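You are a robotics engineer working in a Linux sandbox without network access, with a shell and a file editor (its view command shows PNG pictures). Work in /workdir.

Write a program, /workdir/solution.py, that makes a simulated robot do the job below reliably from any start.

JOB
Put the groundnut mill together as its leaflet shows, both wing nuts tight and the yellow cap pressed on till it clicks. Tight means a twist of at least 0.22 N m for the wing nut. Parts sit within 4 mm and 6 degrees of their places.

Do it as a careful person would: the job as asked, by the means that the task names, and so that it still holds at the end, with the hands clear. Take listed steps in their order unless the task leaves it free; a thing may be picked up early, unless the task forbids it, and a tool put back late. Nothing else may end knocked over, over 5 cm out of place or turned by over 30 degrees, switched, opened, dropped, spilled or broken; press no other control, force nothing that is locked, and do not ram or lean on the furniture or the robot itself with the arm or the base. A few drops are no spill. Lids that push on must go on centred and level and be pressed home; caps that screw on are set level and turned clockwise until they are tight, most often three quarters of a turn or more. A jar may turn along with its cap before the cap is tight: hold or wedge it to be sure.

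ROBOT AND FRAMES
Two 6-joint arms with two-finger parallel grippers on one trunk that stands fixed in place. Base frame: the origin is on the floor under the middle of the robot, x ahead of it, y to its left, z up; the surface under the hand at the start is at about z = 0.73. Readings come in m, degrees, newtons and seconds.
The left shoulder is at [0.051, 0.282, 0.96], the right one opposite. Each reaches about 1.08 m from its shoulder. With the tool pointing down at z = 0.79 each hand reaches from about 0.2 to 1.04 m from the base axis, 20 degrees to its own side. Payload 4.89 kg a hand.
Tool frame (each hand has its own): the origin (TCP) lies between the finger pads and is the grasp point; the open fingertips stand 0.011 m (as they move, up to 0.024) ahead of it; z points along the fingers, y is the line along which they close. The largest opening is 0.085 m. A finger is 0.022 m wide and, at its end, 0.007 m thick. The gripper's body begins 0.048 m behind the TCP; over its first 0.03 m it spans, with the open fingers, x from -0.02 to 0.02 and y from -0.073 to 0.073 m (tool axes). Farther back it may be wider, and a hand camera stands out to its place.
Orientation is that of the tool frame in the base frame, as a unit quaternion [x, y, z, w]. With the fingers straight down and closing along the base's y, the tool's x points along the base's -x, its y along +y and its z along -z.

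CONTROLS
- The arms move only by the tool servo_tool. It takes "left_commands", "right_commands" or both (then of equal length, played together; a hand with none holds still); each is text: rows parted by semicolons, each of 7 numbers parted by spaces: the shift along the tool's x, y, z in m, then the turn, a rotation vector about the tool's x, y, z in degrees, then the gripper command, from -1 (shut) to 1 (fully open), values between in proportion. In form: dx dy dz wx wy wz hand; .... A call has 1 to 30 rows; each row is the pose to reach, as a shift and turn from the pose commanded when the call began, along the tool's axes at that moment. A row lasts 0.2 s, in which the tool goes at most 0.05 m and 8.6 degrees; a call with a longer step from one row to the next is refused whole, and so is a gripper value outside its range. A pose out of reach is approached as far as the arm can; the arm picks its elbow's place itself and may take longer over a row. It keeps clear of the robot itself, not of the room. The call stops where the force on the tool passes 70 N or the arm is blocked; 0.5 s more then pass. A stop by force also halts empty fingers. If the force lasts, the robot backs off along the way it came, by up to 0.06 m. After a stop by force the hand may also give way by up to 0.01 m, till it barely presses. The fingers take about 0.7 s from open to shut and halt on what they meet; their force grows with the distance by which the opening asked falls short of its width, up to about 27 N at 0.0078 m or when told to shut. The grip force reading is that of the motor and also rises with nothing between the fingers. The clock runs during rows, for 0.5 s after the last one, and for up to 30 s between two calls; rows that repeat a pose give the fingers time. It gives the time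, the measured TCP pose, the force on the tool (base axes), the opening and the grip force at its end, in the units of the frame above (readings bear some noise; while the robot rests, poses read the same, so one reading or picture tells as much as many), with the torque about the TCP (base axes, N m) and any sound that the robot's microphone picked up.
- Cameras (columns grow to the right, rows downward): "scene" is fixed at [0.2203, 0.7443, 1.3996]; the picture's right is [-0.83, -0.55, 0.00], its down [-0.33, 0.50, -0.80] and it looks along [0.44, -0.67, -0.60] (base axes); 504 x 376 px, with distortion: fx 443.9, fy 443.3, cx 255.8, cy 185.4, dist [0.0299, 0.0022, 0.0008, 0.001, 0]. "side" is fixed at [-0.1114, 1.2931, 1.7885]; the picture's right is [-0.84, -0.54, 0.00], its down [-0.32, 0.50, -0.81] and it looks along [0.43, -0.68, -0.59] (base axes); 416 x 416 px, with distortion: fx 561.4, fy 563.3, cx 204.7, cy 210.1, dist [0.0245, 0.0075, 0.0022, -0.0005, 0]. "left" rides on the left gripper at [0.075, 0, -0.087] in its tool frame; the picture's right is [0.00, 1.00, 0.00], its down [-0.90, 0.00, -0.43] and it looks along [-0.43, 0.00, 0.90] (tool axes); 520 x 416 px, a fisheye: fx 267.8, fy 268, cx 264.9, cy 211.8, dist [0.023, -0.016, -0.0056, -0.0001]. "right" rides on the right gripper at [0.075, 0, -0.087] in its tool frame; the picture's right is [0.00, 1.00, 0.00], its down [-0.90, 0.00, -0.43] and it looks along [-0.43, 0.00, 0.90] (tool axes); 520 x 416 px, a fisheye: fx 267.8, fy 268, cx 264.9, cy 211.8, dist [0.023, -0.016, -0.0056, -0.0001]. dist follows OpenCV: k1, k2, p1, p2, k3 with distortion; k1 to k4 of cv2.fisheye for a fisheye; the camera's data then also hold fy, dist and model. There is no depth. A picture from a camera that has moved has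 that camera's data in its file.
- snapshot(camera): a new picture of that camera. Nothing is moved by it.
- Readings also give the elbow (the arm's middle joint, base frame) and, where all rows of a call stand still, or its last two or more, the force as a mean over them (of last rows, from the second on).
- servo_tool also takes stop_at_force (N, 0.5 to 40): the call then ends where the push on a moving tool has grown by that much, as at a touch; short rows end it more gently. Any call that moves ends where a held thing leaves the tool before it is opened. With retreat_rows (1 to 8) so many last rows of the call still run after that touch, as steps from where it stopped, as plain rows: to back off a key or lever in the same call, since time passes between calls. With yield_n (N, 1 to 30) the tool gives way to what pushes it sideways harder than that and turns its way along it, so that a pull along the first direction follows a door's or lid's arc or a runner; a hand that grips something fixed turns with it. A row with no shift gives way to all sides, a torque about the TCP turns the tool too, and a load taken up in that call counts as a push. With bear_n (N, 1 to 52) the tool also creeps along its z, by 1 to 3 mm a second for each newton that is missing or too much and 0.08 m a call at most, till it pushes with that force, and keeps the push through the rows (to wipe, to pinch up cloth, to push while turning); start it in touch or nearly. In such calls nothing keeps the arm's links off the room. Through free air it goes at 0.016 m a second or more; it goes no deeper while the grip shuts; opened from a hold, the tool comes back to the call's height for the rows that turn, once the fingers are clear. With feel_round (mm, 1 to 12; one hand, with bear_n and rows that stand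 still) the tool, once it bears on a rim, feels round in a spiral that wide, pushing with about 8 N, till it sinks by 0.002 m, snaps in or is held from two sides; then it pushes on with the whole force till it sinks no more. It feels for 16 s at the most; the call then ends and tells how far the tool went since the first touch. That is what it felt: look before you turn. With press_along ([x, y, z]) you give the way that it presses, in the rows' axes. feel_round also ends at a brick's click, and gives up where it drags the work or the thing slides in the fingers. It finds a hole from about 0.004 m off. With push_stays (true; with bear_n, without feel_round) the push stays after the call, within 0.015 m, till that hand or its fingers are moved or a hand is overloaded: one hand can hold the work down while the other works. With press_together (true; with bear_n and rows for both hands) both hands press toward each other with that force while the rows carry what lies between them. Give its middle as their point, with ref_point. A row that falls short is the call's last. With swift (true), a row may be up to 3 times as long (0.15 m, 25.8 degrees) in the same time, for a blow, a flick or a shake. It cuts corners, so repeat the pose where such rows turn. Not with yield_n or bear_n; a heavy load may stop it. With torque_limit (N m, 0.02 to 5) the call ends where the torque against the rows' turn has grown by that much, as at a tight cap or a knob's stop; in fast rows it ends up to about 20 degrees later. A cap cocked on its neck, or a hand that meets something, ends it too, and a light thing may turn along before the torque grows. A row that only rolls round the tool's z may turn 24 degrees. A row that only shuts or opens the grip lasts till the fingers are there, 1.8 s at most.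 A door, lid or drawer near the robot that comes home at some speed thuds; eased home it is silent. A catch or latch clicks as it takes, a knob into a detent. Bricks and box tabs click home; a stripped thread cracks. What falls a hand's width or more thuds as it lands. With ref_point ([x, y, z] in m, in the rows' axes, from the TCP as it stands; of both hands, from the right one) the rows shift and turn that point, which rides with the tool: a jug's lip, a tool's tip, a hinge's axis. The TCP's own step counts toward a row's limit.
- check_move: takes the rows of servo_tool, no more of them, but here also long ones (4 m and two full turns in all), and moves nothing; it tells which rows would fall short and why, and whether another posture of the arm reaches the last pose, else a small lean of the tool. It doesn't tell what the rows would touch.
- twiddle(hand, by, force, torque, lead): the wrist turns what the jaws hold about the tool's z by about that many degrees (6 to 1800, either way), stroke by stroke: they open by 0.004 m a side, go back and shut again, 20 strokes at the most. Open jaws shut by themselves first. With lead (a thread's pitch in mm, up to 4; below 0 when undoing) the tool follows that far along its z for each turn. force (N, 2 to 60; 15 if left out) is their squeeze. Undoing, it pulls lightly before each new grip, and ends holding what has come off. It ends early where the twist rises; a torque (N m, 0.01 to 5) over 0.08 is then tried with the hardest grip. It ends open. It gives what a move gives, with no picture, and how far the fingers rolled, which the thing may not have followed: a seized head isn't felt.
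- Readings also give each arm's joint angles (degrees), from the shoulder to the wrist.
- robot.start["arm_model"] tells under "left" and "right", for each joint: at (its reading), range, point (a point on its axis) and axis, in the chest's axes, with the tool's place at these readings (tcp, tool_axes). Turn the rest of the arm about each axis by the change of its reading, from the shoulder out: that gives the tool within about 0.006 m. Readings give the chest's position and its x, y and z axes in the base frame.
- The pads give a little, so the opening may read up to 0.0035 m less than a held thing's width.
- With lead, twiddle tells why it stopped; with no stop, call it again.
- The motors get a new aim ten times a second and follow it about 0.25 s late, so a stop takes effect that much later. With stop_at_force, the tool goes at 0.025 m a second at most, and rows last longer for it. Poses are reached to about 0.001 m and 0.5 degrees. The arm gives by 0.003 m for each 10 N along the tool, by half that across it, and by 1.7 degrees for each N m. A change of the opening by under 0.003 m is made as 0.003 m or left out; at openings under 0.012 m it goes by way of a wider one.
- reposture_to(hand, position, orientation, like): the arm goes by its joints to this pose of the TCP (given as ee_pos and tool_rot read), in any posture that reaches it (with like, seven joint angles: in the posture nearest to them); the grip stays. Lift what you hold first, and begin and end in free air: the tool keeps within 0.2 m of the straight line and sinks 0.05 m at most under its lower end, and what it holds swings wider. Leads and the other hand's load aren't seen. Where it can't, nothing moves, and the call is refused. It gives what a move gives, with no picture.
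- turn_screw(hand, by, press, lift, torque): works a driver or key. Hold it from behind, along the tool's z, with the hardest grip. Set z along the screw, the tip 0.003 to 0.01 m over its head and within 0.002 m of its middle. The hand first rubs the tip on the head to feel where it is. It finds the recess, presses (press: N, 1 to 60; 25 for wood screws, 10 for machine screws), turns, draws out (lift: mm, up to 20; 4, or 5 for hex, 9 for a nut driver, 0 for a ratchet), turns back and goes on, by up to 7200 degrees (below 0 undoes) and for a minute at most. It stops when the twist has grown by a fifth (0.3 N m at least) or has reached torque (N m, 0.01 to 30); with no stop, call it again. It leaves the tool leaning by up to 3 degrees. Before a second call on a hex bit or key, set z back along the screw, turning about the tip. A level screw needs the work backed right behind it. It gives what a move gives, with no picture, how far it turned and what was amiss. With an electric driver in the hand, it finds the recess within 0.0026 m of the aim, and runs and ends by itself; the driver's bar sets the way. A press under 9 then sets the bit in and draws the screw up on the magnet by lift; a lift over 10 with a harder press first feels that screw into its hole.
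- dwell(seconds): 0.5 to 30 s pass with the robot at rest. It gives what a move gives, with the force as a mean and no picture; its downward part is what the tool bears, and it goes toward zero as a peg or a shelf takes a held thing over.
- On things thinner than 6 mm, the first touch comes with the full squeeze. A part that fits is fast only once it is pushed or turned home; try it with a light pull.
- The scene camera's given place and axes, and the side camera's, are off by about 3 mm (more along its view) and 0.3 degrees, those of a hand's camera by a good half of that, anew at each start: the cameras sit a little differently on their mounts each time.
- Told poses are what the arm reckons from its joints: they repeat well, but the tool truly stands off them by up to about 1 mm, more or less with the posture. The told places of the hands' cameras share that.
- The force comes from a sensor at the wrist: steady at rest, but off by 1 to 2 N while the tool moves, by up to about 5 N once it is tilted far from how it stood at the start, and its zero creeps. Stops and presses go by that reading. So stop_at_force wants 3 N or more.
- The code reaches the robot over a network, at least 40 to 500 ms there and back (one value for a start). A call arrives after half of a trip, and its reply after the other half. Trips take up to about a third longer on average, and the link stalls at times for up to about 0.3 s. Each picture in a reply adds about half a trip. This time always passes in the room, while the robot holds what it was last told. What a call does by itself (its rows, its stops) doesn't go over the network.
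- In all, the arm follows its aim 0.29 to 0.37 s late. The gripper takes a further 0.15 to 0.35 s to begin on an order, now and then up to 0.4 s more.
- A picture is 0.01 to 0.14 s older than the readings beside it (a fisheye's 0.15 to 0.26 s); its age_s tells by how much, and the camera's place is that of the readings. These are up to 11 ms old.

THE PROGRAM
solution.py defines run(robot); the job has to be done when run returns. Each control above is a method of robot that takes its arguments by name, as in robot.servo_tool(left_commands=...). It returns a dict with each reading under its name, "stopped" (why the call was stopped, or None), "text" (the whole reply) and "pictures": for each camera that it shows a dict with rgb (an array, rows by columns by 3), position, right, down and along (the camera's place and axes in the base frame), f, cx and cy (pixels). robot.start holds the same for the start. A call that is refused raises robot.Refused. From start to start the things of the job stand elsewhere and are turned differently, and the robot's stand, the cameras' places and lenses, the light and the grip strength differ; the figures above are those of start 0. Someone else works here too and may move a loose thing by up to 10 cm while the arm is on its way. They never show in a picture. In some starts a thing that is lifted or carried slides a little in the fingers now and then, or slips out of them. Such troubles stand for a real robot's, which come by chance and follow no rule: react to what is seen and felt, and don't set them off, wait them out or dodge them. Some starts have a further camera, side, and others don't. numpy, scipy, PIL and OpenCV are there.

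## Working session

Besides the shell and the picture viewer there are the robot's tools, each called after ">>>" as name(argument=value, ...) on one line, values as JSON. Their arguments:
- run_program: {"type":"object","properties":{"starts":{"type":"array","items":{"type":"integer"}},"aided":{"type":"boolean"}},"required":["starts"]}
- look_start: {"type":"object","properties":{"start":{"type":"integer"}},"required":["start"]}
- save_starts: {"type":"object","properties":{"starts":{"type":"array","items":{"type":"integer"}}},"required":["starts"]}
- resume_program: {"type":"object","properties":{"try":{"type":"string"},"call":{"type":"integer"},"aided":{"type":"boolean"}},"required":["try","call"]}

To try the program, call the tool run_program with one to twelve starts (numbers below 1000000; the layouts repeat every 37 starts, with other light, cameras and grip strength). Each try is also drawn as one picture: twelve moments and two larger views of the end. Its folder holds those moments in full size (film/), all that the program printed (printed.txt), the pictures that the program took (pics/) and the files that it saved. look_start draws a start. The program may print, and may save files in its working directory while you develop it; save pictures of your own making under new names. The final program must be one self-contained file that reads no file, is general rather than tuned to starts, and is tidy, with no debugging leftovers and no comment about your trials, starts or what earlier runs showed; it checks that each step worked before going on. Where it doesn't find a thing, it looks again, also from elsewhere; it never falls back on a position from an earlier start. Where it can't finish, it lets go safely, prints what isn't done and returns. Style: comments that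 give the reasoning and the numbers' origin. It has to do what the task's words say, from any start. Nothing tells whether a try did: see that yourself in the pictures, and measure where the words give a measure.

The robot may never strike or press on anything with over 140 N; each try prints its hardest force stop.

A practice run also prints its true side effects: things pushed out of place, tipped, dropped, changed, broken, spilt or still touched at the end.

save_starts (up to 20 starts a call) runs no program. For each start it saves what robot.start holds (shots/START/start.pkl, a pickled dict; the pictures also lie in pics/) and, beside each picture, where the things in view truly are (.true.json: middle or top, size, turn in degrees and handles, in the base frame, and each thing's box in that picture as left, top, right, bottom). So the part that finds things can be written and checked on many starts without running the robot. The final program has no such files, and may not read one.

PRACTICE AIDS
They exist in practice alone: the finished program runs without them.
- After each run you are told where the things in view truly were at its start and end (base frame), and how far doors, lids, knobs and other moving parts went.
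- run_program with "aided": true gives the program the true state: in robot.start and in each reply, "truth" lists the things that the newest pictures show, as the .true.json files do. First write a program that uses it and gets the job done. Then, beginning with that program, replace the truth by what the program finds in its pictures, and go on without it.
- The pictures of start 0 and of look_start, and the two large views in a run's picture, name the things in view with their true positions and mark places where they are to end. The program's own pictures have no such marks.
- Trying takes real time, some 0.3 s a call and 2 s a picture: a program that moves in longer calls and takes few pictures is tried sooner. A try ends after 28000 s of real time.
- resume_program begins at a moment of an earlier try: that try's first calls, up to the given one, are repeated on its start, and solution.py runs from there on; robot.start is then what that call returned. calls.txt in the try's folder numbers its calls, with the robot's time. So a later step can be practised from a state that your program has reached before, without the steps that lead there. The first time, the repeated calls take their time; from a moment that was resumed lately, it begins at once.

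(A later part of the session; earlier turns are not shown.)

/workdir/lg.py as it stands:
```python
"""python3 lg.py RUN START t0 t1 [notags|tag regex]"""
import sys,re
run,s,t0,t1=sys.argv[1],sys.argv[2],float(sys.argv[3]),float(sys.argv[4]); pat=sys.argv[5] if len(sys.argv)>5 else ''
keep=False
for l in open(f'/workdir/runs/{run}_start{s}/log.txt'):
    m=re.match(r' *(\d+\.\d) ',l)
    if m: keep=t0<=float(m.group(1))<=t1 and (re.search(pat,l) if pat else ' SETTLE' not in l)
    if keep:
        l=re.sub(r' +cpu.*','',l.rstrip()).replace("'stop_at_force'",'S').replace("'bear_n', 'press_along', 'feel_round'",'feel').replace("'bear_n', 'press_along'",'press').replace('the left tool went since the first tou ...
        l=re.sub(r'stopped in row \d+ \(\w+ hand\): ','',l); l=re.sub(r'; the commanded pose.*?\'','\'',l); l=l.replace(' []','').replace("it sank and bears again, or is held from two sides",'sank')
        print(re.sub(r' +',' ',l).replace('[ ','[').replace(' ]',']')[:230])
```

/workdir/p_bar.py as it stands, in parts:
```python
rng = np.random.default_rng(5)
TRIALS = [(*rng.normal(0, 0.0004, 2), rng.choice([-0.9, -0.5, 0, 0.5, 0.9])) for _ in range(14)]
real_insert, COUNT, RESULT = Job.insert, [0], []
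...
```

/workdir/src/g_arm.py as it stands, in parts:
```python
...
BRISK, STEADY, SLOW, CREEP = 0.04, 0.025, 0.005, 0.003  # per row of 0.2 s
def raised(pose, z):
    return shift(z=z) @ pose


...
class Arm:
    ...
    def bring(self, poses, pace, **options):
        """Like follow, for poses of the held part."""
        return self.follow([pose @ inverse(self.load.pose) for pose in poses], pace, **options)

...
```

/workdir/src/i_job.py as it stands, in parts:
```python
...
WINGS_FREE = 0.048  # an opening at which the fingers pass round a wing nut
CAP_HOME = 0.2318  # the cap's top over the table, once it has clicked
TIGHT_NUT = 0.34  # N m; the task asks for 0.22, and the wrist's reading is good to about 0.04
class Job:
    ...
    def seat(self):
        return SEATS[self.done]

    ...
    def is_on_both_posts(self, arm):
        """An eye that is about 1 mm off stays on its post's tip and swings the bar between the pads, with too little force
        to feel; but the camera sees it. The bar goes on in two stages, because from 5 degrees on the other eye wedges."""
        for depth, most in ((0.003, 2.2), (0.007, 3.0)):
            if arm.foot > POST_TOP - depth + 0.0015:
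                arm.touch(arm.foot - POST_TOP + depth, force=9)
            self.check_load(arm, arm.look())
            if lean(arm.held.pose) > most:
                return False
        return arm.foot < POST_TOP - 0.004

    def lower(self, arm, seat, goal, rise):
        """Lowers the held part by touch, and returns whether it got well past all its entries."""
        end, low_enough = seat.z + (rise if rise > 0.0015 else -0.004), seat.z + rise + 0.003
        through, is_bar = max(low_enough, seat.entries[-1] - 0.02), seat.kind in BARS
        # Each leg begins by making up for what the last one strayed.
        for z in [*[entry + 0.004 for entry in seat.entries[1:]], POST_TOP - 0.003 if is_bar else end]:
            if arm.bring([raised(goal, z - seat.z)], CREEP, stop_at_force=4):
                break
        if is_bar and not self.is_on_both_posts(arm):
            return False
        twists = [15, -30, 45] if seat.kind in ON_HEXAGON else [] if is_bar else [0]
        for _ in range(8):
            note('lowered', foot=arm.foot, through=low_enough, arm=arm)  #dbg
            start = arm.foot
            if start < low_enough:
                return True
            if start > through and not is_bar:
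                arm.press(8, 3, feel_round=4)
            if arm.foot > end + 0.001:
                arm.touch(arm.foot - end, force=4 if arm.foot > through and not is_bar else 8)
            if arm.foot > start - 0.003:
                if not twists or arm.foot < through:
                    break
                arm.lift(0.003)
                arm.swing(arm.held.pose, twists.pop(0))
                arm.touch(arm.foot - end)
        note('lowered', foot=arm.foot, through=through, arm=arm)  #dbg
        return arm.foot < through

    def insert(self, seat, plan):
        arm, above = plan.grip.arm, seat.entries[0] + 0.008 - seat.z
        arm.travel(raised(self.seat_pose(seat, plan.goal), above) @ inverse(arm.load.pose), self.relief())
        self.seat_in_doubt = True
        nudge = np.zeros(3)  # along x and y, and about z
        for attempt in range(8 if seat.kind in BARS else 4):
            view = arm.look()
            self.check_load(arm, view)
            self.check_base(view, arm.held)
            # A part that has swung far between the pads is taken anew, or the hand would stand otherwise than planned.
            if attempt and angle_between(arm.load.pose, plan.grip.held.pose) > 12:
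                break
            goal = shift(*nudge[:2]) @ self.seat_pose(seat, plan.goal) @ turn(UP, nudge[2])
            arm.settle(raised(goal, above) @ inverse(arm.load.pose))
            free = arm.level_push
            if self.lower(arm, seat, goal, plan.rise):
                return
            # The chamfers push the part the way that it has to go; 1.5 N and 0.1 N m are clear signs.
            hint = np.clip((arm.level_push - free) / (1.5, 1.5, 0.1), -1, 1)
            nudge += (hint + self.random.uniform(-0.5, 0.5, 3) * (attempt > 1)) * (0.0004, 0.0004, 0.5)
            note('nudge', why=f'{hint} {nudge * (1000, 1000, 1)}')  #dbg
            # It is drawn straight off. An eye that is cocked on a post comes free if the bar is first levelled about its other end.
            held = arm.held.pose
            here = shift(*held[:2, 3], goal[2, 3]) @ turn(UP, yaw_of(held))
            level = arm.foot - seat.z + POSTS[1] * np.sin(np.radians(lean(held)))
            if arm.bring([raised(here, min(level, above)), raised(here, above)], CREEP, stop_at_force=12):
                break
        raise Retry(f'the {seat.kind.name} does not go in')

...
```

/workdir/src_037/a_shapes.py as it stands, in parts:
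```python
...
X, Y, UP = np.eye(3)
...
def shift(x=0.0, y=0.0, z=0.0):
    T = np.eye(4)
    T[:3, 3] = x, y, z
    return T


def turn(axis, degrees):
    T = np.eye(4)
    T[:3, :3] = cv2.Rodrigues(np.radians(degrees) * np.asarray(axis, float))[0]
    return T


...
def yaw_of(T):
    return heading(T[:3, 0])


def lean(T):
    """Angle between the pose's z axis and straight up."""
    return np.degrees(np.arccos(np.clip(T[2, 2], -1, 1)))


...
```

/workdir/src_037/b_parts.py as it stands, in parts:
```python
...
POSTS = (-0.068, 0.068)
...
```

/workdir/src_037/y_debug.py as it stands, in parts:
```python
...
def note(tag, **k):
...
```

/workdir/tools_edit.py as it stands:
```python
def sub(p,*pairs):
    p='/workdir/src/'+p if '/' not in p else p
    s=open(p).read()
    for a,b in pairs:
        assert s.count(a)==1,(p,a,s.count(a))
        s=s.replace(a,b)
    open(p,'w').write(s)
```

```bash
cd /workdir && python3 lg.py 038 370 700 1200 "NUDGE|TRIAL|LOAD|RETRY" | sed 's/moved.*ERR/ERR/' | cut -c1-150
```

```text
 740.0 LOAD plate [0.7564 0.1468 0.9674] sup 0.44 ERR [0.4 -0.2 0.4] yaw -0.4 tilt 0/0.3 why 0.44 [87]
 747.9 LOAD plate [0.7565 0.1471 0.9204] sup 0.32 ERR [0.5 0.1 0.4] yaw -0.0 tilt 2/2.8 why 0.41 [88]
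 747.9 NUDGE why [-0.4 1. -1.] [-0.16 0.4 -0.5]
 752.8 LOAD plate [0.7564 0.1459 0.966] sup 0.40 ERR [-0.6 -0.1 1.] yaw -0.9 tilt 0/0.7 why 0.40 [89]
 760.7 LOAD plate [0.7565 0.1487 0.9203] sup 0.31 ERR [-0.5 -0.3 0.3] yaw -0.2 tilt 2/2.4 why 0.41 [90]
 760.7 NUDGE why [-0.7333 0.3333 -0.5] [-0.4533 0.5333 -0.75]
 765.3 LOAD plate [0.7571 0.1482 0.9667] sup 0.41 ERR [0.1 0.2 0.7] yaw 0.0 tilt 0/0.6 why 0.41 [91]
 773.0 LOAD plate [0.7559 0.1477 0.9191] sup 0.42 ERR [-0.1 -0.3 0.1] yaw -0.4 tilt 1/0.3 why 0.42 [92]
 774.8 LOAD plate [0.7562 0.1476 0.9159] sup 0.42 ERR [0.2 -0.4 -0.1] yaw -0.4 tilt 1/0.3 why 0.42 [93]
 774.8 TRIAL off -0.3 -0.5 0.0 3 swung 6.6
 777.0 LOAD plate [0.7556 0.1475 0.9665] sup 0.40 ERR [-0.4 -0.5 0.5] yaw -0.3 tilt 1/0.1 why 0.40 [94]
 785.0 LOAD plate [0.7558 0.1472 0.9199] sup 0.39 ERR [-0.2 0.2 -0.1] yaw -0.3 tilt 2/1.4 why 0.39 [95]
 786.8 LOAD plate [0.7553 0.1472 0.9159] sup 0.18 ERR [0.3 -0.8 -0.1] yaw -0.9 tilt 7/6.7 why 0.38 [96]
 786.8 NUDGE why [0.0667 0.0667 -1.] [0.0267 0.0267 -0.5]
 791.8 LOAD plate [0.7547 0.1482 0.9663] sup 0.43 ERR [-0.3 0.2 0.3] yaw -0.4 tilt 2/1.1 why 0.43 [97]
 799.7 LOAD plate [0.7562 0.1473 0.9196] sup 0.39 ERR [0.2 0.3 0.6] yaw 0.1 tilt 1/0.5 why 0.39 [98]
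 801.5 LOAD plate [0.7558 0.1473 0.9165] sup 0.38 ERR [-0.2 0.3 0.5] yaw -0.3 tilt 1/0.6 why 0.38 [99]
 801.5 TRIAL off 0.2 0.5 0.0 2 swung 2.8
 803.6 LOAD plate [0.7555 0.1473 0.9658] sup 0.42 ERR [-0.5 0.3 0.8] yaw -0.5 tilt 1/0.6 why 0.42 [100]
 811.5 LOAD plate [0.756 0.1466 0.9197] sup 0.38 ERR [-0. -0.4 0.7] yaw -0.3 tilt 2/1.0 why 0.38 [101]
 813.3 LOAD plate [0.7563 0.1478 0.9153] sup 0.38 ERR [0.3 -0.2 0.3] yaw -0.1 tilt 2/1.1 why 0.39 [102]
 813.3 TRIAL off 0.0 -0.2 -0.9 1 swung 3.2
 815.5 LOAD plate [0.7561 0.1475 0.9664] sup 0.41 ERR [0.1 0.5 0.4] yaw -0.2 tilt 2/1.1 why 0.41 [103]
 823.4 LOAD plate [0.7557 0.1474 0.9202] sup 0.40 ERR [-0.3 0.4 0.2] yaw -0.1 tilt 1/0.2 why 0.40 [104]
 825.2 LOAD plate [0.7553 0.1477 0.9158] sup 0.39 ERR [0.3 -0.3 0.8] yaw -0.1 tilt 1/0.1 why 0.39 [105]
 825.2 TRIAL off 0.3 0.7 -0.9 1 swung 3.3
 827.5 LOAD plate [0.7552 0.1475 0.9661] sup 0.42 ERR [-0.8 0.5 0.1] yaw -0.2 tilt 1/0.3 why 0.42 [106]
 835.4 LOAD plate [0.7565 0.1479 0.9206] sup 0.39 ERR [-0.5 -0.1 0.6] yaw -0.1 tilt 1/0.7 why 0.38 [107]
 837.2 LOAD plate [0.7563 0.1474 0.9155] sup 0.41 ERR [-0.7 0.4 0.5] yaw 0.1 tilt 1/1.0 why 0.41 [108]
 837.2 TRIAL off 0.1 -0.5 -0.5 1 swung 3.9
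 839.4 LOAD plate [0.757 0.1479 0.9666] sup 0.43 ERR [-0. -0.1 0.6] yaw 0.1 tilt 1/1.0 why 0.43 [109]
 847.1 LOAD plate [0.7554 0.1478 0.9201] sup 0.40 ERR [-0.6 -0.2 0.1] yaw -0.4 tilt 1/0.3 why 0.40 [110]
 848.9 LOAD plate [0.7557 0.1475 0.9157] sup 0.40 ERR [-0.3 0.5 0.7] yaw -0.5 tilt 1/0.4 why 0.40 [111]
 848.9 TRIAL off 0.6 0.1 0.0 1 swung 3.8
 851.1 LOAD plate [0.7556 0.1479 0.9661] sup 0.47 ERR [-0.4 -0.1 0.1] yaw -0.4 tilt 1/0.2 why 0.47 [112]
 859.0 LOAD plate [0.7555 0.1476 0.9202] sup 0.36 ERR [-0.5 0.6 1.2] yaw -0.2 tilt 2/1.5 why 0.41 [113]
 860.9 LOAD plate [0.7558 0.1474 0.9162] sup 0.17 ERR [-0.2 -0.6 0.2] yaw -0.5 tilt 6/5.8 why 0.41 [114]
 860.9 NUDGE why [0.2667 0.5333 -1.] [0.1067 0.2133 -0.5]
 865.9 LOAD plate [0.7561 0.1461 0.9649] sup 0.39 ERR [0.1 0.1 0.9] yaw -0.5 tilt 2/1.2 why 0.44 [115]
 873.8 LOAD plate [0.7563 0.1475 0.9206] sup 0.36 ERR [-0.7 0.5 0.6] yaw -0.9 tilt 2/1.5 why 0.40 [116]
 875.6 LOAD plate [0.7563 0.1472 0.9156] sup 0.18 ERR [0.3 -0.8 0.6] yaw -0.8 tilt 6/6.4 why 0.38 [117]
 875.6 NUDGE why [-1. 1. -1.] [-0.2933 0.6133 -1.]
 880.6 LOAD plate [0.7579 0.1456 0.9645] sup 0.37 ERR [-0.1 0.6 0.5] yaw -0.6 tilt 1/1.2 why 0.42 [118]
 880.6 TRIAL off -0.7 -0.0 0.5 -2 swung 12.6
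 880.6 RETRY why the plate does not go in
 921.7 LOAD plate [0.7551 0.1477 0.9681] sup 0.45 ERR [0.1 -0.3 1.1] yaw 0.1 tilt 0/0.2 why 0.45 [120]
 929.6 LOAD plate [0.7565 0.1479 0.9199] sup 0.32 ERR [0.5 -0.1 -0.1] yaw -0.1 tilt 3/3.3 why 0.42 [121]
 929.6 NUDGE why [-0.7333 0. -1.] [-0.2933 0. -0.5]
 934.4 LOAD plate [0.7566 0.1473 0.9666] sup 0.43 ERR [-0.4 0.3 0.6] yaw -0.1 tilt 0/0.4 why 0.43 [122]
 942.3 LOAD plate [0.7562 0.1467 0.9191] sup 0.41 ERR [0.2 -0.3 0.1] yaw -0.2 tilt 1/0.2 why 0.41 [123]
 944.1 LOAD plate [0.7556 0.1472 0.9158] sup 0.40 ERR [-0.4 0.2 -0.2] yaw -0.1 tilt 1/0.2 why 0.40 [124]
 944.1 TRIAL off -0.3 -0.2 0.0 2 swung 3.9
 946.4 LOAD plate [0.7556 0.1477 0.9664] sup 0.42 ERR [-0.4 -0.3 0.4] yaw 0.1 tilt 1/0.3 why 0.42 [125]
 954.2 LOAD plate [0.7556 0.1474 0.9202] sup 0.35 ERR [-0.4 0.4 1.2] yaw -0.4 tilt 2/1.8 why 0.43 [126]
 956.1 LOAD plate [0.7562 0.1475 0.9162] sup 0.17 ERR [0.2 -0.5 0.2] yaw -0.4 tilt 6/6.6 why 0.41 [127]
 956.1 NUDGE why [-0.1333 1. -1.] [-0.0533 0.4 -0.5]
 961.0 LOAD plate [0.7568 0.1486 0.9663] sup 0.12 ERR [-0.2 2.6 2.3] yaw -4.8 tilt 12/9.2 why 0.23 [128]
 961.0 TRIAL off -0.3 0.2 -0.5 -1 swung 19.2
 961.0 RETRY why the plate does not go in
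1005.5 LOAD plate [0.7553 0.1471 0.9672] sup 0.27 ERR [0.3 0.1 0.2] yaw -7.8 tilt 0/0.1 why 0.27 [130]
1014.7 LOAD plate [0.7563 0.1475 0.9235] sup 0.26 ERR [0.3 0.5 0.5] yaw 0.1 tilt 0/0.6 why 0.46 [131]
1016.3 LOAD plate [0.7564 0.1475 0.9235] sup 0.45 ERR [0.4 0.5 0.5] yaw 0.3 tilt 0/0.7 why 0.45 [132]
1016.3 NUDGE why [0. 0.0667 0.2] [0. 0.0267 0.1]
1020.9 LOAD plate [0.7568 0.1475 0.9659] sup 0.47 ERR [0.8 0.5 0.9] yaw 0.2 tilt 1/0.2 why 0.47 [133]
1028.6 LOAD plate [0.7563 0.1473 0.9195] sup 0.46 ERR [0.3 0.3 0.5] yaw 0.1 tilt 1/0.3 why 0.46 [134]
1030.4 LOAD plate [0.7562 0.1475 0.9162] sup 0.49 ERR [0.2 0.5 0.2] yaw 0.3 tilt 1/0.4 why 0.49 [135]
1030.4 TRIAL off -0.2 0.2 0.9 2 swung 7.9
1032.6 LOAD plate [0.7558 0.1473 0.9662] sup 0.47 ERR [-0.2 0.3 0.2] yaw 0.5 tilt 1/0.3 why 0.47 [136]
1040.3 LOAD plate [0.7566 0.1481 0.9202] sup 0.45 ERR [-0.4 0.1 0.2] yaw 0.7 tilt 0/0.2 why 0.45 [137]
1042.1 LOAD plate [0.7567 0.1482 0.9161] sup 0.44 ERR [-0.3 0.2 0.1] yaw 0.8 tilt 0/0.4 why 0.45 [138]
1042.1 TRIAL off 0.3 -0.7 0.0 1 swung 7.9
1044.4 LOAD plate [0.7565 0.1482 0.9662] sup 0.46 ERR [0.5 0.2 0.2] yaw 0.7 tilt 0/0.3 why 0.46 [139]
1052.1 LOAD plate [0.7561 0.1478 0.9203] sup 0.45 ERR [0.1 0.8 0.3] yaw 0.3 tilt 1/0.3 why 0.46 [140]
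1053.9 LOAD plate [0.756 0.1478 0.9152] sup 0.45 ERR [0. -0.2 0.2] yaw 0.6 tilt 1/0.4 why 0.45 [141]
1053.9 TRIAL off -0.4 -0.1 0.9 1 swung 7.9
1056.1 LOAD plate [0.7556 0.1476 0.9672] sup 0.47 ERR [0.6 0.6 0.2] yaw 0.4 tilt 1/0.5 why 0.47 [142]
1065.0 LOAD plate [0.7559 0.1476 0.92] sup 0.46 ERR [0.9 0.6 0.] yaw 0.9 tilt 2/1.7 why 0.46 [143]
1066.8 LOAD plate [0.7557 0.1478 0.9168] sup 0.17 ERR [-0.3 0.8 0.8] yaw 0.3 tilt 6/5.9 why 0.43 [144]
1066.8 NUDGE why [0.9333 1. 0.8] [0.3733 0.4 0.4]
1071.8 LOAD plate [0.755 0.1467 0.9658] sup 0.48 ERR [-0. 0.7 0.8] yaw 0.2 tilt 1/0.3 why 0.48 [145]
1080.0 LOAD plate [0.7562 0.1478 0.9208] sup 0.44 ERR [0.2 -0.2 0.8] yaw 0.3 tilt 1/1.1 why 0.50 [146]
1081.8 LOAD plate [0.756 0.1481 0.9148] sup 0.17 ERR [0. 0.1 0.8] yaw 0.5 tilt 5/5.6 why 0.45 [147]
1081.8 NUDGE why [-0.8 -0.4 1.] [0.0533 0.24 0.9]
1086.8 LOAD plate [0.7568 0.1488 0.9663] sup 0.45 ERR [-0.2 0.8 0.3] yaw 1.0 tilt 1/0.2 why 0.45 [148]
1094.7 LOAD plate [0.7561 0.1473 0.9198] sup 0.47 ERR [0.1 0.3 0.8] yaw 0.9 tilt 0/0.3 why 0.47 [149]
1096.5 LOAD plate [0.7565 0.1474 0.9159] sup 0.45 ERR [0.5 0.4 0.9] yaw 0.9 tilt 0/0.3 why 0.45 [150]
1096.5 TRIAL off -0.5 0.0 -0.9 3 swung 7.9
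1098.7 LOAD plate [0.7564 0.1477 0.9668] sup 0.45 ERR [0.4 0.7 0.8] yaw 0.1 tilt 0/0.2 why 0.45 [151]
1106.6 LOAD plate [0.7561 0.1475 0.92] sup 0.45 ERR [0.1 0.5 0.] yaw 0.5 tilt 1/0.2 why 0.45 [152]
1108.4 LOAD plate [0.7558 0.147 0.9156] sup 0.45 ERR [-0.2 0. 0.6] yaw 0.5 tilt 1/0.2 why 0.46 [153]
1108.4 TRIAL off -0.1 -0.4 0.0 1 swung 7.9
```

```bash
cd /workdir && cat > e1.py <<'EOF'
from tools_edit import sub
sub('i_job.py',("((0.003, 2.2), (0.007, 3.0))","((0.004, 1.6), (0.007, 3.0))"),("POST_TOP - 0.003 if is_bar else end]:","POST_TOP - 0.004 if is_bar else end]:"))
sub('/workdir/p_bar.py',("POST_TOP - 0.003","POST_TOP - 0.004"),("range(14)","range(20)"))
EOF
python3 e1.py; python3 build.py resume 035_start370 274 patch p_bar.py; python3 lg.py 038 370 956 1017 | cut -c1-200
```

```text
2237 lines
 956.1 . 403 l 4 [0.7562 0.1483 0.9313] roll -52.8 tilt 26.9 w 0.0716 F [0.3, 1.8, -0.6] tw 0.33 [S]
 956.1 LOAD plate [0.7562 0.1475 0.9162] sup 0.17 moved [0.1 0.1 0.6] rot [-0.9 -4.8 -0.3] ERR [0.2 -0.5 0.2] yaw -0.4 tilt 6/6.6 why 0.41 [127]
 956.1 NUDGE why [-0.1333 1. -1.] [-0.0533 0.4 -0.5]
 961.0 . 405 l 20 [0.7578 0.1456 0.98] roll -51.6 tilt 20.3 w 0.0716 F [0.4, 0.0, -4.6] tw 0.01 [S]
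 961.0 LOAD plate [0.7568 0.1486 0.9663] sup 0.12 moved [1.4 1.1 -2.] rot [0.5 -9.2 2.8] ERR [-0.2 2.6 2.3] yaw -4.8 tilt 12/9.2 why 0.23 [128]
 961.0 TARGET base [0.7554 0.147 0.8232] sup 0.30 moved [-0.4 -0.1 0.] rot [0. 0. 0.3] ERR [-0.6 -1. 0.2] yaw 0.4 tilt 0/0.0 [128]
 961.0 TRIAL off -0.3 0.2 -0.5 -1 swung 19.2
 961.0 RETRY why the plate does not go in
 961.0 STEP 406 recover 7 plate
 963.0 . 407 l 4 [0.758 0.1455 0.9858] roll -51.6 tilt 20.3 w 0.0716 F [0.3, 0.2, -4.5] tw 0.01 [S]
 975.1 . 408 l 20 [0.6387 0.1441 0.8052] roll -46.0 tilt 11.2 w 0.0716 F [0.5, -0.3, -3.4] tw -0.00 [S]
 977.7 . 409 l 4 [0.6398 0.1442 0.7689] roll -46.1 tilt 11.2 w 0.0716 F [0.6, 0.2, -3.1] tw -0.00 [S]
 980.0 . 410 l 14 [0.6397 0.1439 0.7516] roll -46.0 tilt 11.2 w 0.0712 F [0.3, -0.1, -2.6] tw 0.00 [S] ['F']
 981.9 . 411 l 4 [0.6397 0.1438 0.7516] roll -46.0 tilt 11.2 w 0.0848 F [0.0, 0.1, 0.7] tw 0.01
 983.2 . 412 l 3 [0.6395 0.1442 0.7765] roll -46.1 tilt 11.2 w 0.0848 F [0.5, 0.1, -0.3] tw 0.03
 983.2 STEP 412 advance 7 plate
 983.2 PLAN plate [0.637 0.1485 0.7355] left cost 2.3/5.7 tilt 30->30 roll 86->81 rise 0.047 goal [0.7561 0.1474 0.808]
 985.2 . 413 l 4 [0.6391 0.1441 0.7868] roll -46.0 tilt 11.2 w 0.0848 F [0.1, 0.3, -0.3] tw 0.01
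 989.9 . 414 l 20 [0.6368 0.1466 0.7855] roll 85.3 tilt 30.1 w 0.0848 F [-0.2, -1.2, 0.8] tw -0.01
 989.9 REFIT plate [0.6377 0.1469 0.7355] sup 0.26 moved [0.7 -1.7 0.] rot [0. 0. -2.4] ERR [0.7 -0.1 -0.5] yaw -7.4 tilt 0/0.0 [129]
 992.1 . 416 l 6 [0.6363 0.1451 0.7855] roll 83.3 tilt 30.0 w 0.0848 F [-0.4, -0.4, 0.9] tw -0.01
 994.7 . 417 l 9 [0.6366 0.1451 0.7508] roll 82.8 tilt 30.1 w 0.0848 F [-1.0, -0.6, 1.0] tw -0.02 [S]
 996.8 . 418 l 4 [0.6364 0.145 0.7509] roll 82.8 tilt 30.1 w 0.0727 F [0.1, -1.2, 0.9] tw 0.04
 998.4 . 419 l 4 [0.6367 0.1457 0.7624] roll 82.7 tilt 30.1 w 0.0727 F [-0.8, -0.4, -3.8] tw -0.01
1004.1 . 420 l 25 [0.7551 0.1457 0.9851] roll 81.5 tilt 29.8 w 0.0727 F [-1.0, -0.5, -3.5] tw -0.02
1005.5 . 421 l 3 [0.7545 0.1453 0.9819] roll 81.6 tilt 29.8 w 0.0727 F [-1.0, -0.6, -2.6] tw -0.02
1005.5 LOAD plate [0.7553 0.1471 0.9672] sup 0.27 moved [-0.2 0. -0.7] rot [0.1 -0.3 0.1] ERR [0.3 0.1 0.2] yaw -7.8 tilt 0/0.1 why 0.27 [130]
1005.5 TARGET base [0.7556 0.1475 0.8232] sup 0.42 moved [-0.3 0.3 0.] rot [0. 0. -1.1] ERR [-0.4 -0.5 0.2] yaw 0.4 tilt 0/0.0 [130]
1007.8 . 423 l 6 [0.7554 0.1449 0.9806] roll 82.3 tilt 29.8 w 0.0727 F [-0.9, -0.7, -2.8] tw -0.02
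1011.7 . 424 l 16 [0.7551 0.1454 0.9416] roll 81.6 tilt 29.8 w 0.0727 F [-0.7, -0.4, -2.6] tw -0.02 [S]
1013.2 . 425 l 5 [0.7555 0.1457 0.938] roll 81.5 tilt 29.8 w 0.0727 F [-0.8, -0.8, -1.3] tw -0.02 [S] ['F']
1014.7 . 426 l 4 [0.7556 0.1459 0.938] roll 81.6 tilt 29.9 w 0.0727 F [-1.8, -0.2, 4.2] tw 0.02 [S]
1014.7 LOAD plate [0.7563 0.1475 0.9235] sup 0.26 moved [0.2 0. -0.3] rot [-3.9 -0.3 -6.8] ERR [0.3 0.5 0.5] yaw 0.1 tilt 0/0.6 why 0.46 [131]
1016.3 . 428 l 5 [0.7557 0.1459 0.938] roll 81.6 tilt 29.9 w 0.0727 F [-0.9, -0.6, -1.0] tw -0.02 [S] ['F']
1016.3 LOAD plate [0.7564 0.1475 0.9235] sup 0.45 moved [-0.1 -0. -0.] rot [-0.1 -0.1 -0.1] ERR [0.4 0.5 0.5] yaw 0.3 tilt 0/0.7 why 0.45 [132]
1016.3 NUDGE why [0. 0.0667 0.2] [0. 0.0267 0.1]
```

>>> resume_program(try="runs/035_start370", call=274, aided=true)

```text
start 370: the program ran to its end; ended at 1148 s after 240 calls; force stops 0; side effects: none; picture: runs/039_start370/film.png
truly, at the start (base frame, m): mill base middle [0.756, 0.148, 0.823], turned -89.0 degrees; paste pan middle [0.822, 0.354, 0.747], turned -29.0 degrees; spindle bush middle [0.891, 0.162, 0.748], turned 90.0 degrees; mill spindle middle [0.81, -0.058, 0.843], turned -95.0 degrees; grinding burr middle [0.559, 0.392, 0.737], turned -104.0 degrees; feed worm middle [0.512, 0.303, 0.75], turned -180.0 degrees; post spacer middle [0.504, -0.05, 0.762], turned -5.0 degrees; post spacer middle [0.775, -0.16, 0.762], turned -173.0 degrees; post spacer middle [0.915, -0.046, 0.762], turned -109.0 degrees; post spacer middle [0.707, -0.099, 0.762], turned 104.0 degrees; grinding plate middle [0.637, 0.149, 0.736], turned -89.0 degrees; mill hopper middle [0.668, 0.352, 0.76], turned -89.0 degrees; mill bridge middle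 [0.539, 0.077, 0.736], turned 72.0 degrees; mill crank middle [0.596, -0.092, 0.759], turned 1.0 degrees; wing nut middle [0.908, 0.077, 0.739], turned -84.0 degrees; wing nut middle [0.521, -0.146, 0.739], turned 160.0 degrees
truly, at the end (base frame, m): mill base middle [0.756, 0.148, 0.823], turned -89.0 degrees; paste pan middle [0.756, 0.148, 0.761], turned -42.0 degrees; spindle bush middle [0.756, 0.147, 0.767], turned 87.0 degrees; mill spindle middle [0.756, 0.147, 0.852], turned -89.0 degrees; grinding burr middle [0.756, 0.147, 0.798], turned -87.0 degrees; feed worm middle [0.756, 0.147, 0.826], turned 149.0 degrees; post spacer middle [0.757, 0.08, 0.776], turned 7.0 degrees; post spacer middle [0.775, -0.16, 0.762], turned -173.0 degrees; post spacer middle [0.915, -0.046, 0.762], turned -109.0 degrees; post spacer middle [0.754, 0.216, 0.776], turned 140.0 degrees; grinding plate middle [0.638, 0.15, 0.736], turned -88.0 degrees; mill hopper middle [0.668, 0.352, 0.76], turned -89.0 degrees; mill bridge middle [0.539, 0.077, 0.736], turned 72.0 degrees; mill crank middle [0.596, -0.092, 0.759], turned 1.0 degrees; wing nut middle [0.908, 0.077, 0.739], turned -84.0 degrees; wing nut middle [0.521, -0.146, 0.739], turned 160.0 degrees
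Trying again: the plate does not go in.
[-1, 1, 3, 1, 1, 1, 1, 1, 1, 2, 1, 2, 1, 1, 2, 3, 1, 1, 1, 1]
Not done, because test ends. Still to mount: plate, hopper, spacer, spacer, bridge, wing nut, wing nut, crank, cap
```

```bash
cd /workdir && python3 lg.py 039 370 700 1200 "NUDGE|TRIAL|LOAD|RETRY" | sed 's/moved.*ERR/ERR/' | grep -B2 -A1 -E "NUDGE|RETRY" | cut -c1-130; python3 lg.py 039 370 735 760 | cut -c1-200
```

```text
 740.0 LOAD plate [0.7567 0.1469 0.9676] sup 0.43 ERR [-0.3 -0.1 0.6] yaw -0.3 tilt 0/0.3 why 0.43 [87]
 748.0 LOAD plate [0.7557 0.1474 0.9195] sup 0.24 ERR [-0.3 0.4 0.5] yaw -0.1 tilt 3/3.5 why 0.42 [88]
 748.0 NUDGE why [0.4 0.5333 -1.] [0.16 0.2133 -0.5]
 752.9 LOAD plate [0.7559 0.147 0.9657] sup 0.13 ERR [-0.1 0. 1.7] yaw 0.1 tilt 15/13.3 why 0.37 [89]
 752.9 TRIAL off -0.3 -0.5 0.0 -1 swung 17.1
 752.9 RETRY why the plate does not go in
 796.1 LOAD plate [0.7554 0.1476 0.9674] sup 0.48 ERR [0.4 -0.4 0.4] yaw -0.2 tilt 0/0.0 why 0.48 [91]
--
 808.0 LOAD plate [0.7552 0.1477 0.9654] sup 0.48 ERR [0.2 -0.3 -0.6] yaw 0.4 tilt 0/0.4 why 0.48 [94]
 815.9 LOAD plate [0.7561 0.1478 0.9186] sup 0.45 ERR [0.1 -0.2 0.6] yaw 0.5 tilt 3/2.2 why 0.46 [95]
 815.9 NUDGE why [-0.6 -0.4 0.6] [-0.24 -0.16 0.3]
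 820.8 LOAD plate [0.7563 0.1475 0.9662] sup 0.50 ERR [0.3 -0.5 0.2] yaw -0.5 tilt 3/2.0 why 0.51 [96]
 828.6 LOAD plate [0.756 0.1476 0.9193] sup 0.47 ERR [0. -0.4 0.3] yaw -0.3 tilt 3/2.0 why 0.47 [97]
 828.6 NUDGE why [-0.7333 -0.2 0.9] [-0.5333 -0.24 0.75]
 833.2 LOAD plate [0.7561 0.1473 0.9658] sup 0.52 ERR [0.1 0.3 0.8] yaw 0.5 tilt 1/0.7 why 0.52 [98]
--
 926.5 LOAD plate [0.7562 0.1473 0.9217] sup 0.44 ERR [0.2 0.3 -0.3] yaw 0.5 tilt 1/0.3 why 0.44 [120]
 928.3 LOAD plate [0.7564 0.1477 0.9149] sup 0.38 ERR [0.4 -0.3 0.9] yaw -0.1 tilt 6/6.4 why 0.48 [121]
 928.3 NUDGE why [0.9333 1. -1.] [0.3733 0.4 -0.5]
 933.3 LOAD plate [0.7558 0.1468 0.9645] sup 0.54 ERR [-0.2 -0.2 0.5] yaw 0.3 tilt 1/1.1 why 0.54 [122]
--
 957.1 LOAD plate [0.7565 0.1479 0.9662] sup 0.55 ERR [-0.5 -0.1 0.2] yaw 0.3 tilt 0/0.3 why 0.55 [128]
 966.2 LOAD plate [0.7564 0.1473 0.9201] sup 0.46 ERR [0.4 0.3 0.1] yaw 0.2 tilt 2/1.9 why 0.46 [129]
 966.2 NUDGE why [-1. 0.6667 -1.] [-0.4 0.2667 -0.5]
 970.8 LOAD plate [0.7565 0.1466 0.9655] sup 0.52 ERR [0.5 -0.4 0.5] yaw 0.6 tilt 1/0.3 why 0.52 [130]
--
1007.1 LOAD plate [0.7565 0.1477 0.9668] sup 0.52 ERR [-0.5 -0.3 0.8] yaw 0.4 tilt 1/0.6 why 0.52 [139]
1015.1 LOAD plate [0.7559 0.1474 0.919] sup 0.48 ERR [-0.1 -0.6 -0.] yaw -0.3 tilt 2/1.7 why 0.48 [140]
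1015.1 NUDGE why [-1. -0.8667 1.] [-0.4 -0.3467 0.5]
1019.9 LOAD plate [0.7564 0.1484 0.9654] sup 0.52 ERR [-0.6 0.4 0.4] yaw -0.4 tilt 1/0.1 why 0.53 [141]
--
1031.7 LOAD plate [0.7558 0.1467 0.9659] sup 0.50 ERR [-0.2 -0.3 0.9] yaw 0.3 tilt 1/0.5 why 0.50 [144]
1039.6 LOAD plate [0.7564 0.1478 0.919] sup 0.46 ERR [0.4 -0.2 0.] yaw -0.0 tilt 3/2.2 why 0.46 [145]
1039.6 NUDGE why [-0.6667 -1. 1.] [-0.2667 -0.4 0.5]
1044.2 LOAD plate [0.757 0.1485 0.9659] sup 0.50 ERR [0. 0.5 0.9] yaw -0.1 tilt 1/0.2 why 0.51 [146]
1053.3 LOAD plate [0.7566 0.1473 0.9201] sup 0.46 ERR [-0.4 0.3 1.1] yaw -0.3 tilt 2/1.9 why 0.46 [147]
1053.3 NUDGE why [-0.6667 0.2667 -0.6] [-0.5333 -0.2933 0.2]
1057.9 LOAD plate [0.7564 0.147 0.966] sup 0.50 ERR [0.4 -0. -0.] yaw -0.3 tilt 0/0.4 why 0.50 [148]
 738.7 . 282 l 24 [0.7546 0.1483 0.9846] roll -51.9 tilt 30.0 w 0.0720 F [0.3, -0.1, -3.8] tw 0.02
 740.0 . 283 l 3 [0.7559 0.1488 0.9822] roll -51.4 tilt 30.1 w 0.0720 F [0.5, 0.4, -3.4] tw 0.02
 740.0 LOAD plate [0.7567 0.1469 0.9676] sup 0.43 moved [-0.1 -0.3 -0.8] rot [-0. -0.3 0.1] ERR [-0.3 -0.1 0.6] yaw -0.3 tilt 0/0.3 why 0.43 [87]
 740.0 TARGET base [0.7557 0.1471 0.8232] sup 0.35 moved [-0.9 -0. 0.] rot [0. 0. -0.] ERR [-0.3 -0.9 0.2] yaw 0.5 tilt 0/0.0 [87]
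 742.3 . 285 l 6 [0.7559 0.149 0.9811] roll -51.4 tilt 29.6 w 0.0720 F [0.4, 0.3, -3.5] tw 0.02
 746.2 . 286 l 16 [0.7566 0.149 0.9409] roll -51.4 tilt 30.1 w 0.0720 F [0.5, 0.5, -3.5] tw 0.00 [S]
 748.0 . 287 l 5 [0.7549 0.149 0.9345] roll -52.0 tilt 29.6 w 0.0716 F [1.0, 1.1, -3.1] tw 0.20 [S]
 748.0 LOAD plate [0.7557 0.1474 0.9195] sup 0.24 moved [0.3 0.1 0.2] rot [-1.1 -3.6 -0.2] ERR [-0.3 0.4 0.5] yaw -0.1 tilt 3/3.5 why 0.42 [88]
 748.0 NUDGE why [0.4 0.5333 -1.] [0.16 0.2133 -0.5]
 752.9 . 289 l 19 [0.7561 0.1479 0.9805] roll -51.6 tilt 26.6 w 0.0712 F [0.2, 0.5, -4.2] tw 0.03 [S]
 752.9 LOAD plate [0.7559 0.147 0.9657] sup 0.13 moved [0.2 -0.2 -0.3] rot [-1.3 -13. -2.1] ERR [-0.1 0. 1.7] yaw 0.1 tilt 15/13.3 why 0.37 [89]
 752.9 TARGET base [0.7555 0.1473 0.8232] sup 0.36 moved [-1.1 0.2 0.] rot [0. 0. -0.1] ERR [-0.5 -0.7 0.2] yaw 0.4 tilt 0/0.0 [89]
 752.9 TRIAL off -0.3 -0.5 0.0 -1 swung 17.1
 752.9 RETRY why the plate does not go in
 752.9 STEP 290 recover 7 plate
 754.9 . 291 l 4 [0.7558 0.148 0.9885] roll -51.6 tilt 26.6 w 0.0712 F [0.4, 0.4, -4.1] tw 0.02 [S]
```

```bash
cd /workdir && cat > e1.py <<'EOF'
from tools_edit import sub
sub('i_job.py',('''            hint = np.clip((arm.level_push - free) / (1.5, 1.5, 0.1), -1, 1)
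            nudge += (hint + self.random.uniform(-0.5, 0.5, 3) * (attempt > 1)) * (0.0004, 0.0004, 0.5)
            note('nudge', why=f'{hint} {nudge * (1000, 1000, 1)}')  #dbg
            # It is drawn straight off. An eye that is cocked on a post comes free if the bar is first levelled about its other end.
            held = arm.held.pose
            here = shift(*held[:2, 3], goal[2, 3]) @ turn(UP, yaw_of(held))
            level = arm.foot - seat.z + POSTS[1] * np.sin(np.radians(lean(held)))
            if arm.bring([raised(here, min(level, above)), raised(here, above)], CREEP, stop_at_force=12):
                break
''','''            step = np.clip((arm.level_push - free) / (1.5, 1.5, 0.1), -1, 1) * NUDGE
            nudge += step + self.random.uniform(-0.5, 0.5, 3) * NUDGE * (attempt > 1)
            note('nudge', why=f'{step / NUDGE} {nudge * (1000, 1000, 1)}')  #dbg
            if not self.draw_off(arm, step, seat.z + above):
                break
'''),
('''    def insert(self, seat, plan):
''','''    def draw_off(self, arm, step, foot):
        """Lifts a part that did not go in, and returns whether it came free.

        A bar's eye locks on its post if it is pulled while it presses sideways or is cocked. So the hand first
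        gives way by the step, then levels the bar about its upper end.
        """
        held = arm.held.pose
        place = shift(*held[:3, 3] + (*step[:2], 0)) @ turn(UP, step[2])
        eased, level = place @ shift(*-held[:3, 3]) @ held, place @ turn(UP, yaw_of(held))
        rises = POSTS[1] * np.sin(np.radians(lean(held))), foot - arm.foot
        return not arm.bring([eased, eased, raised(level, min(rises)), raised(level, rises[1])], CREEP, stop_at_force=12)

    def insert(self, seat, plan):
'''),
("        nudge = np.zeros(3)  # along x and y, and about z\n","        nudge = np.zeros(3)\n"),
("CAP_HOME =","NUDGE = np.array((0.0004, 0.0004, 0.5))  # along x and y, and about z: about the play of a bar on the posts\nCAP_HOME ="))
sub('/workdir/p_bar.py',("range(20)","range(26)"),("[-0.9, -0.5, 0, 0.5, 0.9]","[-1.2, -0.8, 0.8, 1.2, 0]"))
EOF
python3 e1.py; python3 build.py resume 035_start370 274 patch p_bar.py
```

```text
2246 lines
```

>>> resume_program(try="runs/035_start370", call=274, aided=true)

```text
start 370: the program ran to its end; ended at 1254 s after 304 calls; force stops 0; side effects: none; picture: runs/040_start370/film.png
truly, at the start (base frame, m): mill base middle [0.756, 0.148, 0.823], turned -89.0 degrees; paste pan middle [0.822, 0.354, 0.747], turned -29.0 degrees; spindle bush middle [0.891, 0.162, 0.748], turned 90.0 degrees; mill spindle middle [0.81, -0.058, 0.843], turned -95.0 degrees; grinding burr middle [0.559, 0.392, 0.737], turned -104.0 degrees; feed worm middle [0.512, 0.303, 0.75], turned -180.0 degrees; post spacer middle [0.504, -0.05, 0.762], turned -5.0 degrees; post spacer middle [0.775, -0.16, 0.762], turned -173.0 degrees; post spacer middle [0.915, -0.046, 0.762], turned -109.0 degrees; post spacer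 middle [0.707, -0.099, 0.762], turned 104.0 degrees; grinding plate middle [0.637, 0.149, 0.736], turned -89.0 degrees; mill hopper middle [0.668, 0.352, 0.76], turned -89.0 degrees; mill bridge middle [0.539, 0.077, 0.736], turned 72.0 degrees; mill crank middle [0.596, -0.092, 0.759], turned 1.0 degrees; wing nut middle [0.908, 0.077, 0.739], turned -84.0 degrees; wing nut middle [0.521, -0.146, 0.739], turned 160.0 degrees
truly, at the end (base frame, m): mill base middle [0.756, 0.148, 0.823], turned -89.0 degrees; paste pan middle [0.756, 0.148, 0.761], turned -42.0 degrees; spindle bush middle [0.756, 0.147, 0.767], turned 87.0 degrees; mill spindle middle [0.756, 0.147, 0.852], turned -89.0 degrees; grinding burr middle [0.756, 0.147, 0.798], turned -87.0 degrees; feed worm middle [0.756, 0.147, 0.826], turned 149.0 degrees; post spacer middle [0.757, 0.08, 0.776], turned 7.0 degrees; post spacer middle [0.775, -0.16, 0.762], turned -173.0 degrees; post spacer middle [0.915, -0.046, 0.762], turned -109.0 degrees; post spacer middle [0.754, 0.216, 0.776], turned 140.0 degrees; grinding plate middle [0.638, 0.149, 0.736], turned -88.0 degrees; mill hopper middle [0.668, 0.352, 0.76], turned -89.0 degrees; mill bridge middle [0.539, 0.077, 0.736], turned 72.0 degrees; mill crank middle [0.596, -0.092, 0.759], turned 1.0 degrees; wing nut middle [0.908, 0.077, 0.739], turned -84.0 degrees; wing nut middle [0.521, -0.146, 0.739], turned 160.0 degrees
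Trying again: the plate does not go in.
[-2, 2, 2, 2, 1, 2, 2, 2, 2, 1, 2, 1, 1, 1, 1, 1, 1, 1, 1, 1, 1, 1, 1, 1, 1, 1]
Not done, because test ends. Still to mount: plate, hopper, spacer, spacer, bridge, wing nut, wing nut, crank, cap
```

```bash
cd /workdir && python3 lg.py 040 370 700 1300 "NUDGE|TRIAL|LOAD|RETRY" | sed 's/moved.*ERR/ERR/' | grep -B1 -A1 -E "NUDGE|RETRY" | cut -c1-130; python3 lg.py 040 370 700 1300 "TRIAL" | cut -c1-60 | tr '\n' ' '; python3 lg.py 040 370 742 770 | cut -c1-200 | grep -v TARGET
```

```text
 748.9 LOAD plate [0.7576 0.1474 0.9197] sup 0.15 ERR [-0.4 0.4 0.7] yaw -1.1 tilt 4/4.8 why 0.40 [88]
 748.9 NUDGE why [1. 0.2 -1.] [0.4 0.08 -0.5]
 754.1 LOAD plate [0.7574 0.1472 0.9663] sup 0.35 ERR [-0.6 0.2 1.3] yaw -0.7 tilt 1/1.3 why 0.42 [89]
 762.0 LOAD plate [0.7578 0.1476 0.9183] sup 0.17 ERR [-0.2 -0.4 0.3] yaw 0.0 tilt 5/5.9 why 0.39 [90]
 762.0 NUDGE why [1. -0.1333 -1.] [0.8 0.0267 -1.]
 767.2 LOAD plate [0.7581 0.1467 0.9656] sup 0.34 ERR [0.1 -0.3 -0.4] yaw -0.1 tilt 2/1.8 why 0.41 [91]
 767.2 TRIAL off -0.3 -0.5 0.8 -2 swung 14.2
 767.2 RETRY why the plate does not go in
 810.5 LOAD plate [0.7561 0.1478 0.9668] sup 0.50 ERR [0.1 -0.2 -0.2] yaw -0.2 tilt 0/0.1 why 0.50 [93]
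 818.5 LOAD plate [0.7554 0.148 0.9182] sup 0.47 ERR [0.4 0. 0.2] yaw -0.4 tilt 3/1.8 why 0.48 [94]
 818.5 NUDGE why [0.2 -0.3333 0.3] [0.08 -0.1333 0.15]
 823.7 LOAD plate [0.7557 0.148 0.9665] sup 0.52 ERR [-0.3 0. 0.5] yaw -0.5 tilt 1/0.7 why 0.52 [95]
--
 843.4 LOAD plate [0.7562 0.1478 0.919] sup 0.51 ERR [0.2 -0.2 -0.] yaw 0.3 tilt 4/2.8 why 0.51 [99]
 843.4 NUDGE why [-0.3333 -0.6 1.] [-0.1333 -0.24 0.5]
 848.6 LOAD plate [0.7564 0.1483 0.9657] sup 0.50 ERR [0.4 0.3 0.7] yaw 0.3 tilt 3/1.3 why 0.50 [100]
--
 868.5 LOAD plate [0.7552 0.1476 0.9196] sup 0.45 ERR [0.2 0.6 0.6] yaw 0.4 tilt 2/2.2 why 0.45 [104]
 868.5 NUDGE why [0.4 -0.2667 0.6] [0.16 -0.1067 0.3]
 873.5 LOAD plate [0.755 0.1469 0.9657] sup 0.51 ERR [0. -0.1 0.7] yaw 0.3 tilt 1/0.2 why 0.51 [105]
--
 906.3 LOAD plate [0.7563 0.1476 0.9196] sup 0.49 ERR [0.3 -0.4 0.6] yaw -0.1 tilt 2/2.2 why 0.49 [112]
 906.3 NUDGE why [0. -0.2667 0.] [0. -0.1067 0.]
 911.4 LOAD plate [0.7553 0.1469 0.9662] sup 0.54 ERR [0.3 -0.1 0.2] yaw -0.1 tilt 1/0.2 why 0.54 [113]
--
 935.3 LOAD plate [0.7561 0.1473 0.9126] sup 0.47 ERR [0.1 0.3 0.6] yaw -0.3 tilt 4/3.3 why 0.48 [118]
 935.3 NUDGE why [-1. 1. -1.] [-0.4 0.4 -0.5]
 940.9 LOAD plate [0.7556 0.147 0.9665] sup 0.52 ERR [-0.4 -0. 0.5] yaw -0.1 tilt 1/0.5 why 0.51 [119]
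--
 961.8 LOAD plate [0.7563 0.1474 0.9203] sup 0.48 ERR [0.3 0.4 0.3] yaw 0.2 tilt 2/1.6 why 0.49 [123]
 961.8 NUDGE why [-0.0667 -0.1333 -0.1] [-0.0267 -0.0533 -0.05]
 966.8 LOAD plate [0.7563 0.1474 0.9676] sup 0.52 ERR [0.3 0.4 0.6] yaw 0.1 tilt 1/0.6 why 0.53 [124]
--
 988.0 LOAD plate [0.755 0.1469 0.9189] sup 0.45 ERR [0. -0.1 -0.1] yaw -0.4 tilt 3/2.4 why 0.46 [128]
 988.0 NUDGE why [0.3333 0. 0.4] [0.1333 0. 0.2]
 993.0 LOAD plate [0.7555 0.1476 0.9661] sup 0.48 ERR [0.5 -0.4 0.1] yaw 0.2 tilt 1/0.3 why 0.48 [129]
--
1024.2 LOAD plate [0.7565 0.1477 0.9198] sup 0.44 ERR [0.5 -0.3 -0.2] yaw -0.0 tilt 2/1.9 why 0.44 [136]
1024.2 NUDGE why [-1. -0.3333 -0.9] [-0.4 -0.1333 -0.45]
1029.3 LOAD plate [0.7561 0.1478 0.9656] sup 0.46 ERR [0.1 -0.2 0.6] yaw -0.0 tilt 1/0.4 why 0.47 [137]
 767.2 TRIAL off -0.3 -0.5 0.8 -2 swung 14.2  833.1 TRIAL off 0.2 0.5 0.8 2 swung 5.3  858.3 TRIAL off 0.0 -0.2 -1.2 2 swung 10.0  883.2 TRIAL off 0.3 0.7 -1.2 2 swung 6.8  895.0 TRIAL off 0.1 -0.5 -0.8 1 swung 8.1  922.1 TRIAL off 0.6 0.1 0.8 2 swung 6.1  951.7 TRIAL off -0.7 -0.0 1.2 2 swung 6.0  977.9 TRIAL off -0.3 -0.2 0.8 2 swung 5.0 1002.6 TRIAL off -0.3 0.2 -0.8 2 swung 6.4 1014.3 TRIAL off -0.2 0.2 0.0 1 swung 6.4 1039.0 TRIAL off 0.3 -0.7 0.8 2 swung 8.8 1051.0 TRIAL off -0.4 -0.1 0.0 1 swung 11.2 1064.3 TRIAL off -0.5 0.0 -1.2 1 swung 11.1 1076.2 TRIAL off -0.1 -0.4 0.8 1 swung 13.1 1087.7 TRIAL off -0.2 -0.4 -1.2 1 swung 12.8 1099.5 TRIAL off 0.1 -0.4 -0.8 1 swung 12.4 1112.3 TRIAL off 0.5 0.3 1.2 1 swung 12.0 1124.0 TRIAL off 0.1 -0.4 -0.8 1 swung 10.7 1135.7 TRIAL off 0.0 0.0 0.0 1 swung 10.7 1147.7 TRIAL off -0.1 -0.1 -0.8 1 swung 10.7 1159.9 TRIAL off 0.4 -0.5 0.8 1 swung 13.2 1171.4 TRIAL off -0.4 -0.1 -0.8 1 swung 14.4 1184.4 TRIAL off -0.3 0.6 1.2 1 swung 12.8 1196.4 TRIAL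 off 1.0 0.3 -0.8 1 swung 13.0 1208.3 TRIAL off 0.3 0.3 0.0 1 swung 13.0 1220.3 TRIAL off -0.0 0.5 -0.8 1 swung 13.1  742.3 . 285 l 6 [0.7564 0.149 0.9806] roll -50.0 tilt 29.8 w 0.0720 F [0.4, 0.2, -3.6] tw 0.01
 746.2 . 286 l 16 [0.7556 0.149 0.9417] roll -50.0 tilt 29.7 w 0.0720 F [0.2, 0.5, -3.6] tw 0.02 [S]
 747.6 . 287 l 5 [0.7567 0.149 0.9364] roll -50.1 tilt 29.4 w 0.0720 F [1.8, 1.6, -4.3] tw 0.09 [S] ['F']
 748.9 . 288 l 3 [0.7568 0.149 0.9344] roll -50.4 tilt 29.6 w 0.0716 F [3.1, 0.5, -1.9] tw 0.18 [S]
 748.9 LOAD plate [0.7576 0.1474 0.9197] sup 0.15 moved [0.2 -0. 0.1] rot [-0.7 -4.8 -0.6] ERR [-0.4 0.4 0.7] yaw -1.1 tilt 4/4.8 why 0.40 [88]
 748.9 NUDGE why [1. 0.2 -1.] [0.4 0.08 -0.5]
 754.1 . 290 l 21 [0.7577 0.1478 0.9808] roll -50.6 tilt 24.9 w 0.0716 F [0.5, 0.3, -4.1] tw 0.02 [S]
 754.1 LOAD plate [0.7574 0.1472 0.9663] sup 0.35 moved [0.1 -0.1 -0.4] rot [-0.3 -1.2 -0.5] ERR [-0.6 0.2 1.3] yaw -0.7 tilt 1/1.3 why 0.42 [89]
 756.4 . 292 l 6 [0.7576 0.1475 0.9809] roll -51.7 tilt 23.5 w 0.0716 F [0.3, 0.8, -3.6] tw 0.00
 760.3 . 293 l 16 [0.7582 0.1474 0.9413] roll -52.4 tilt 24.0 w 0.0716 F [0.3, -0.1, -3.3] tw 0.01 [S]
 762.0 . 294 l 5 [0.7578 0.1478 0.934] roll -52.3 tilt 23.7 w 0.0712 F [2.0, 0.6, -1.2] tw 0.16 [S]
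 762.0 LOAD plate [0.7578 0.1476 0.9183] sup 0.17 moved [0.4 0.4 1.1] rot [-1.2 -5.8 -1.1] ERR [-0.2 -0.4 0.3] yaw 0.0 tilt 5/5.9 why 0.39 [90]
 762.0 NUDGE why [1. -0.1333 -1.] [0.8 0.0267 -1.]
 767.2 . 296 l 21 [0.7589 0.1456 0.9813] roll -52.2 tilt 18.0 w 0.0712 F [0.6, 0.3, -4.1] tw 0.02 [S]
 767.2 LOAD plate [0.7581 0.1467 0.9656] sup 0.34 moved [-0. 0.2 0.1] rot [-0.1 -1.7 -0.3] ERR [0.1 -0.3 -0.4] yaw -0.1 tilt 2/1.8 why 0.41 [91]
 767.2 TRIAL off -0.3 -0.5 0.8 -2 swung 14.2
 767.2 RETRY why the plate does not go in
 767.2 STEP 297 recover 7 plate
 769.1 . 298 l 4 [0.7592 0.1457 0.9855] roll -52.2 tilt 18.0 w 0.0712 F [0.3, -0.2, -4.3] tw 0.01 [S]
```

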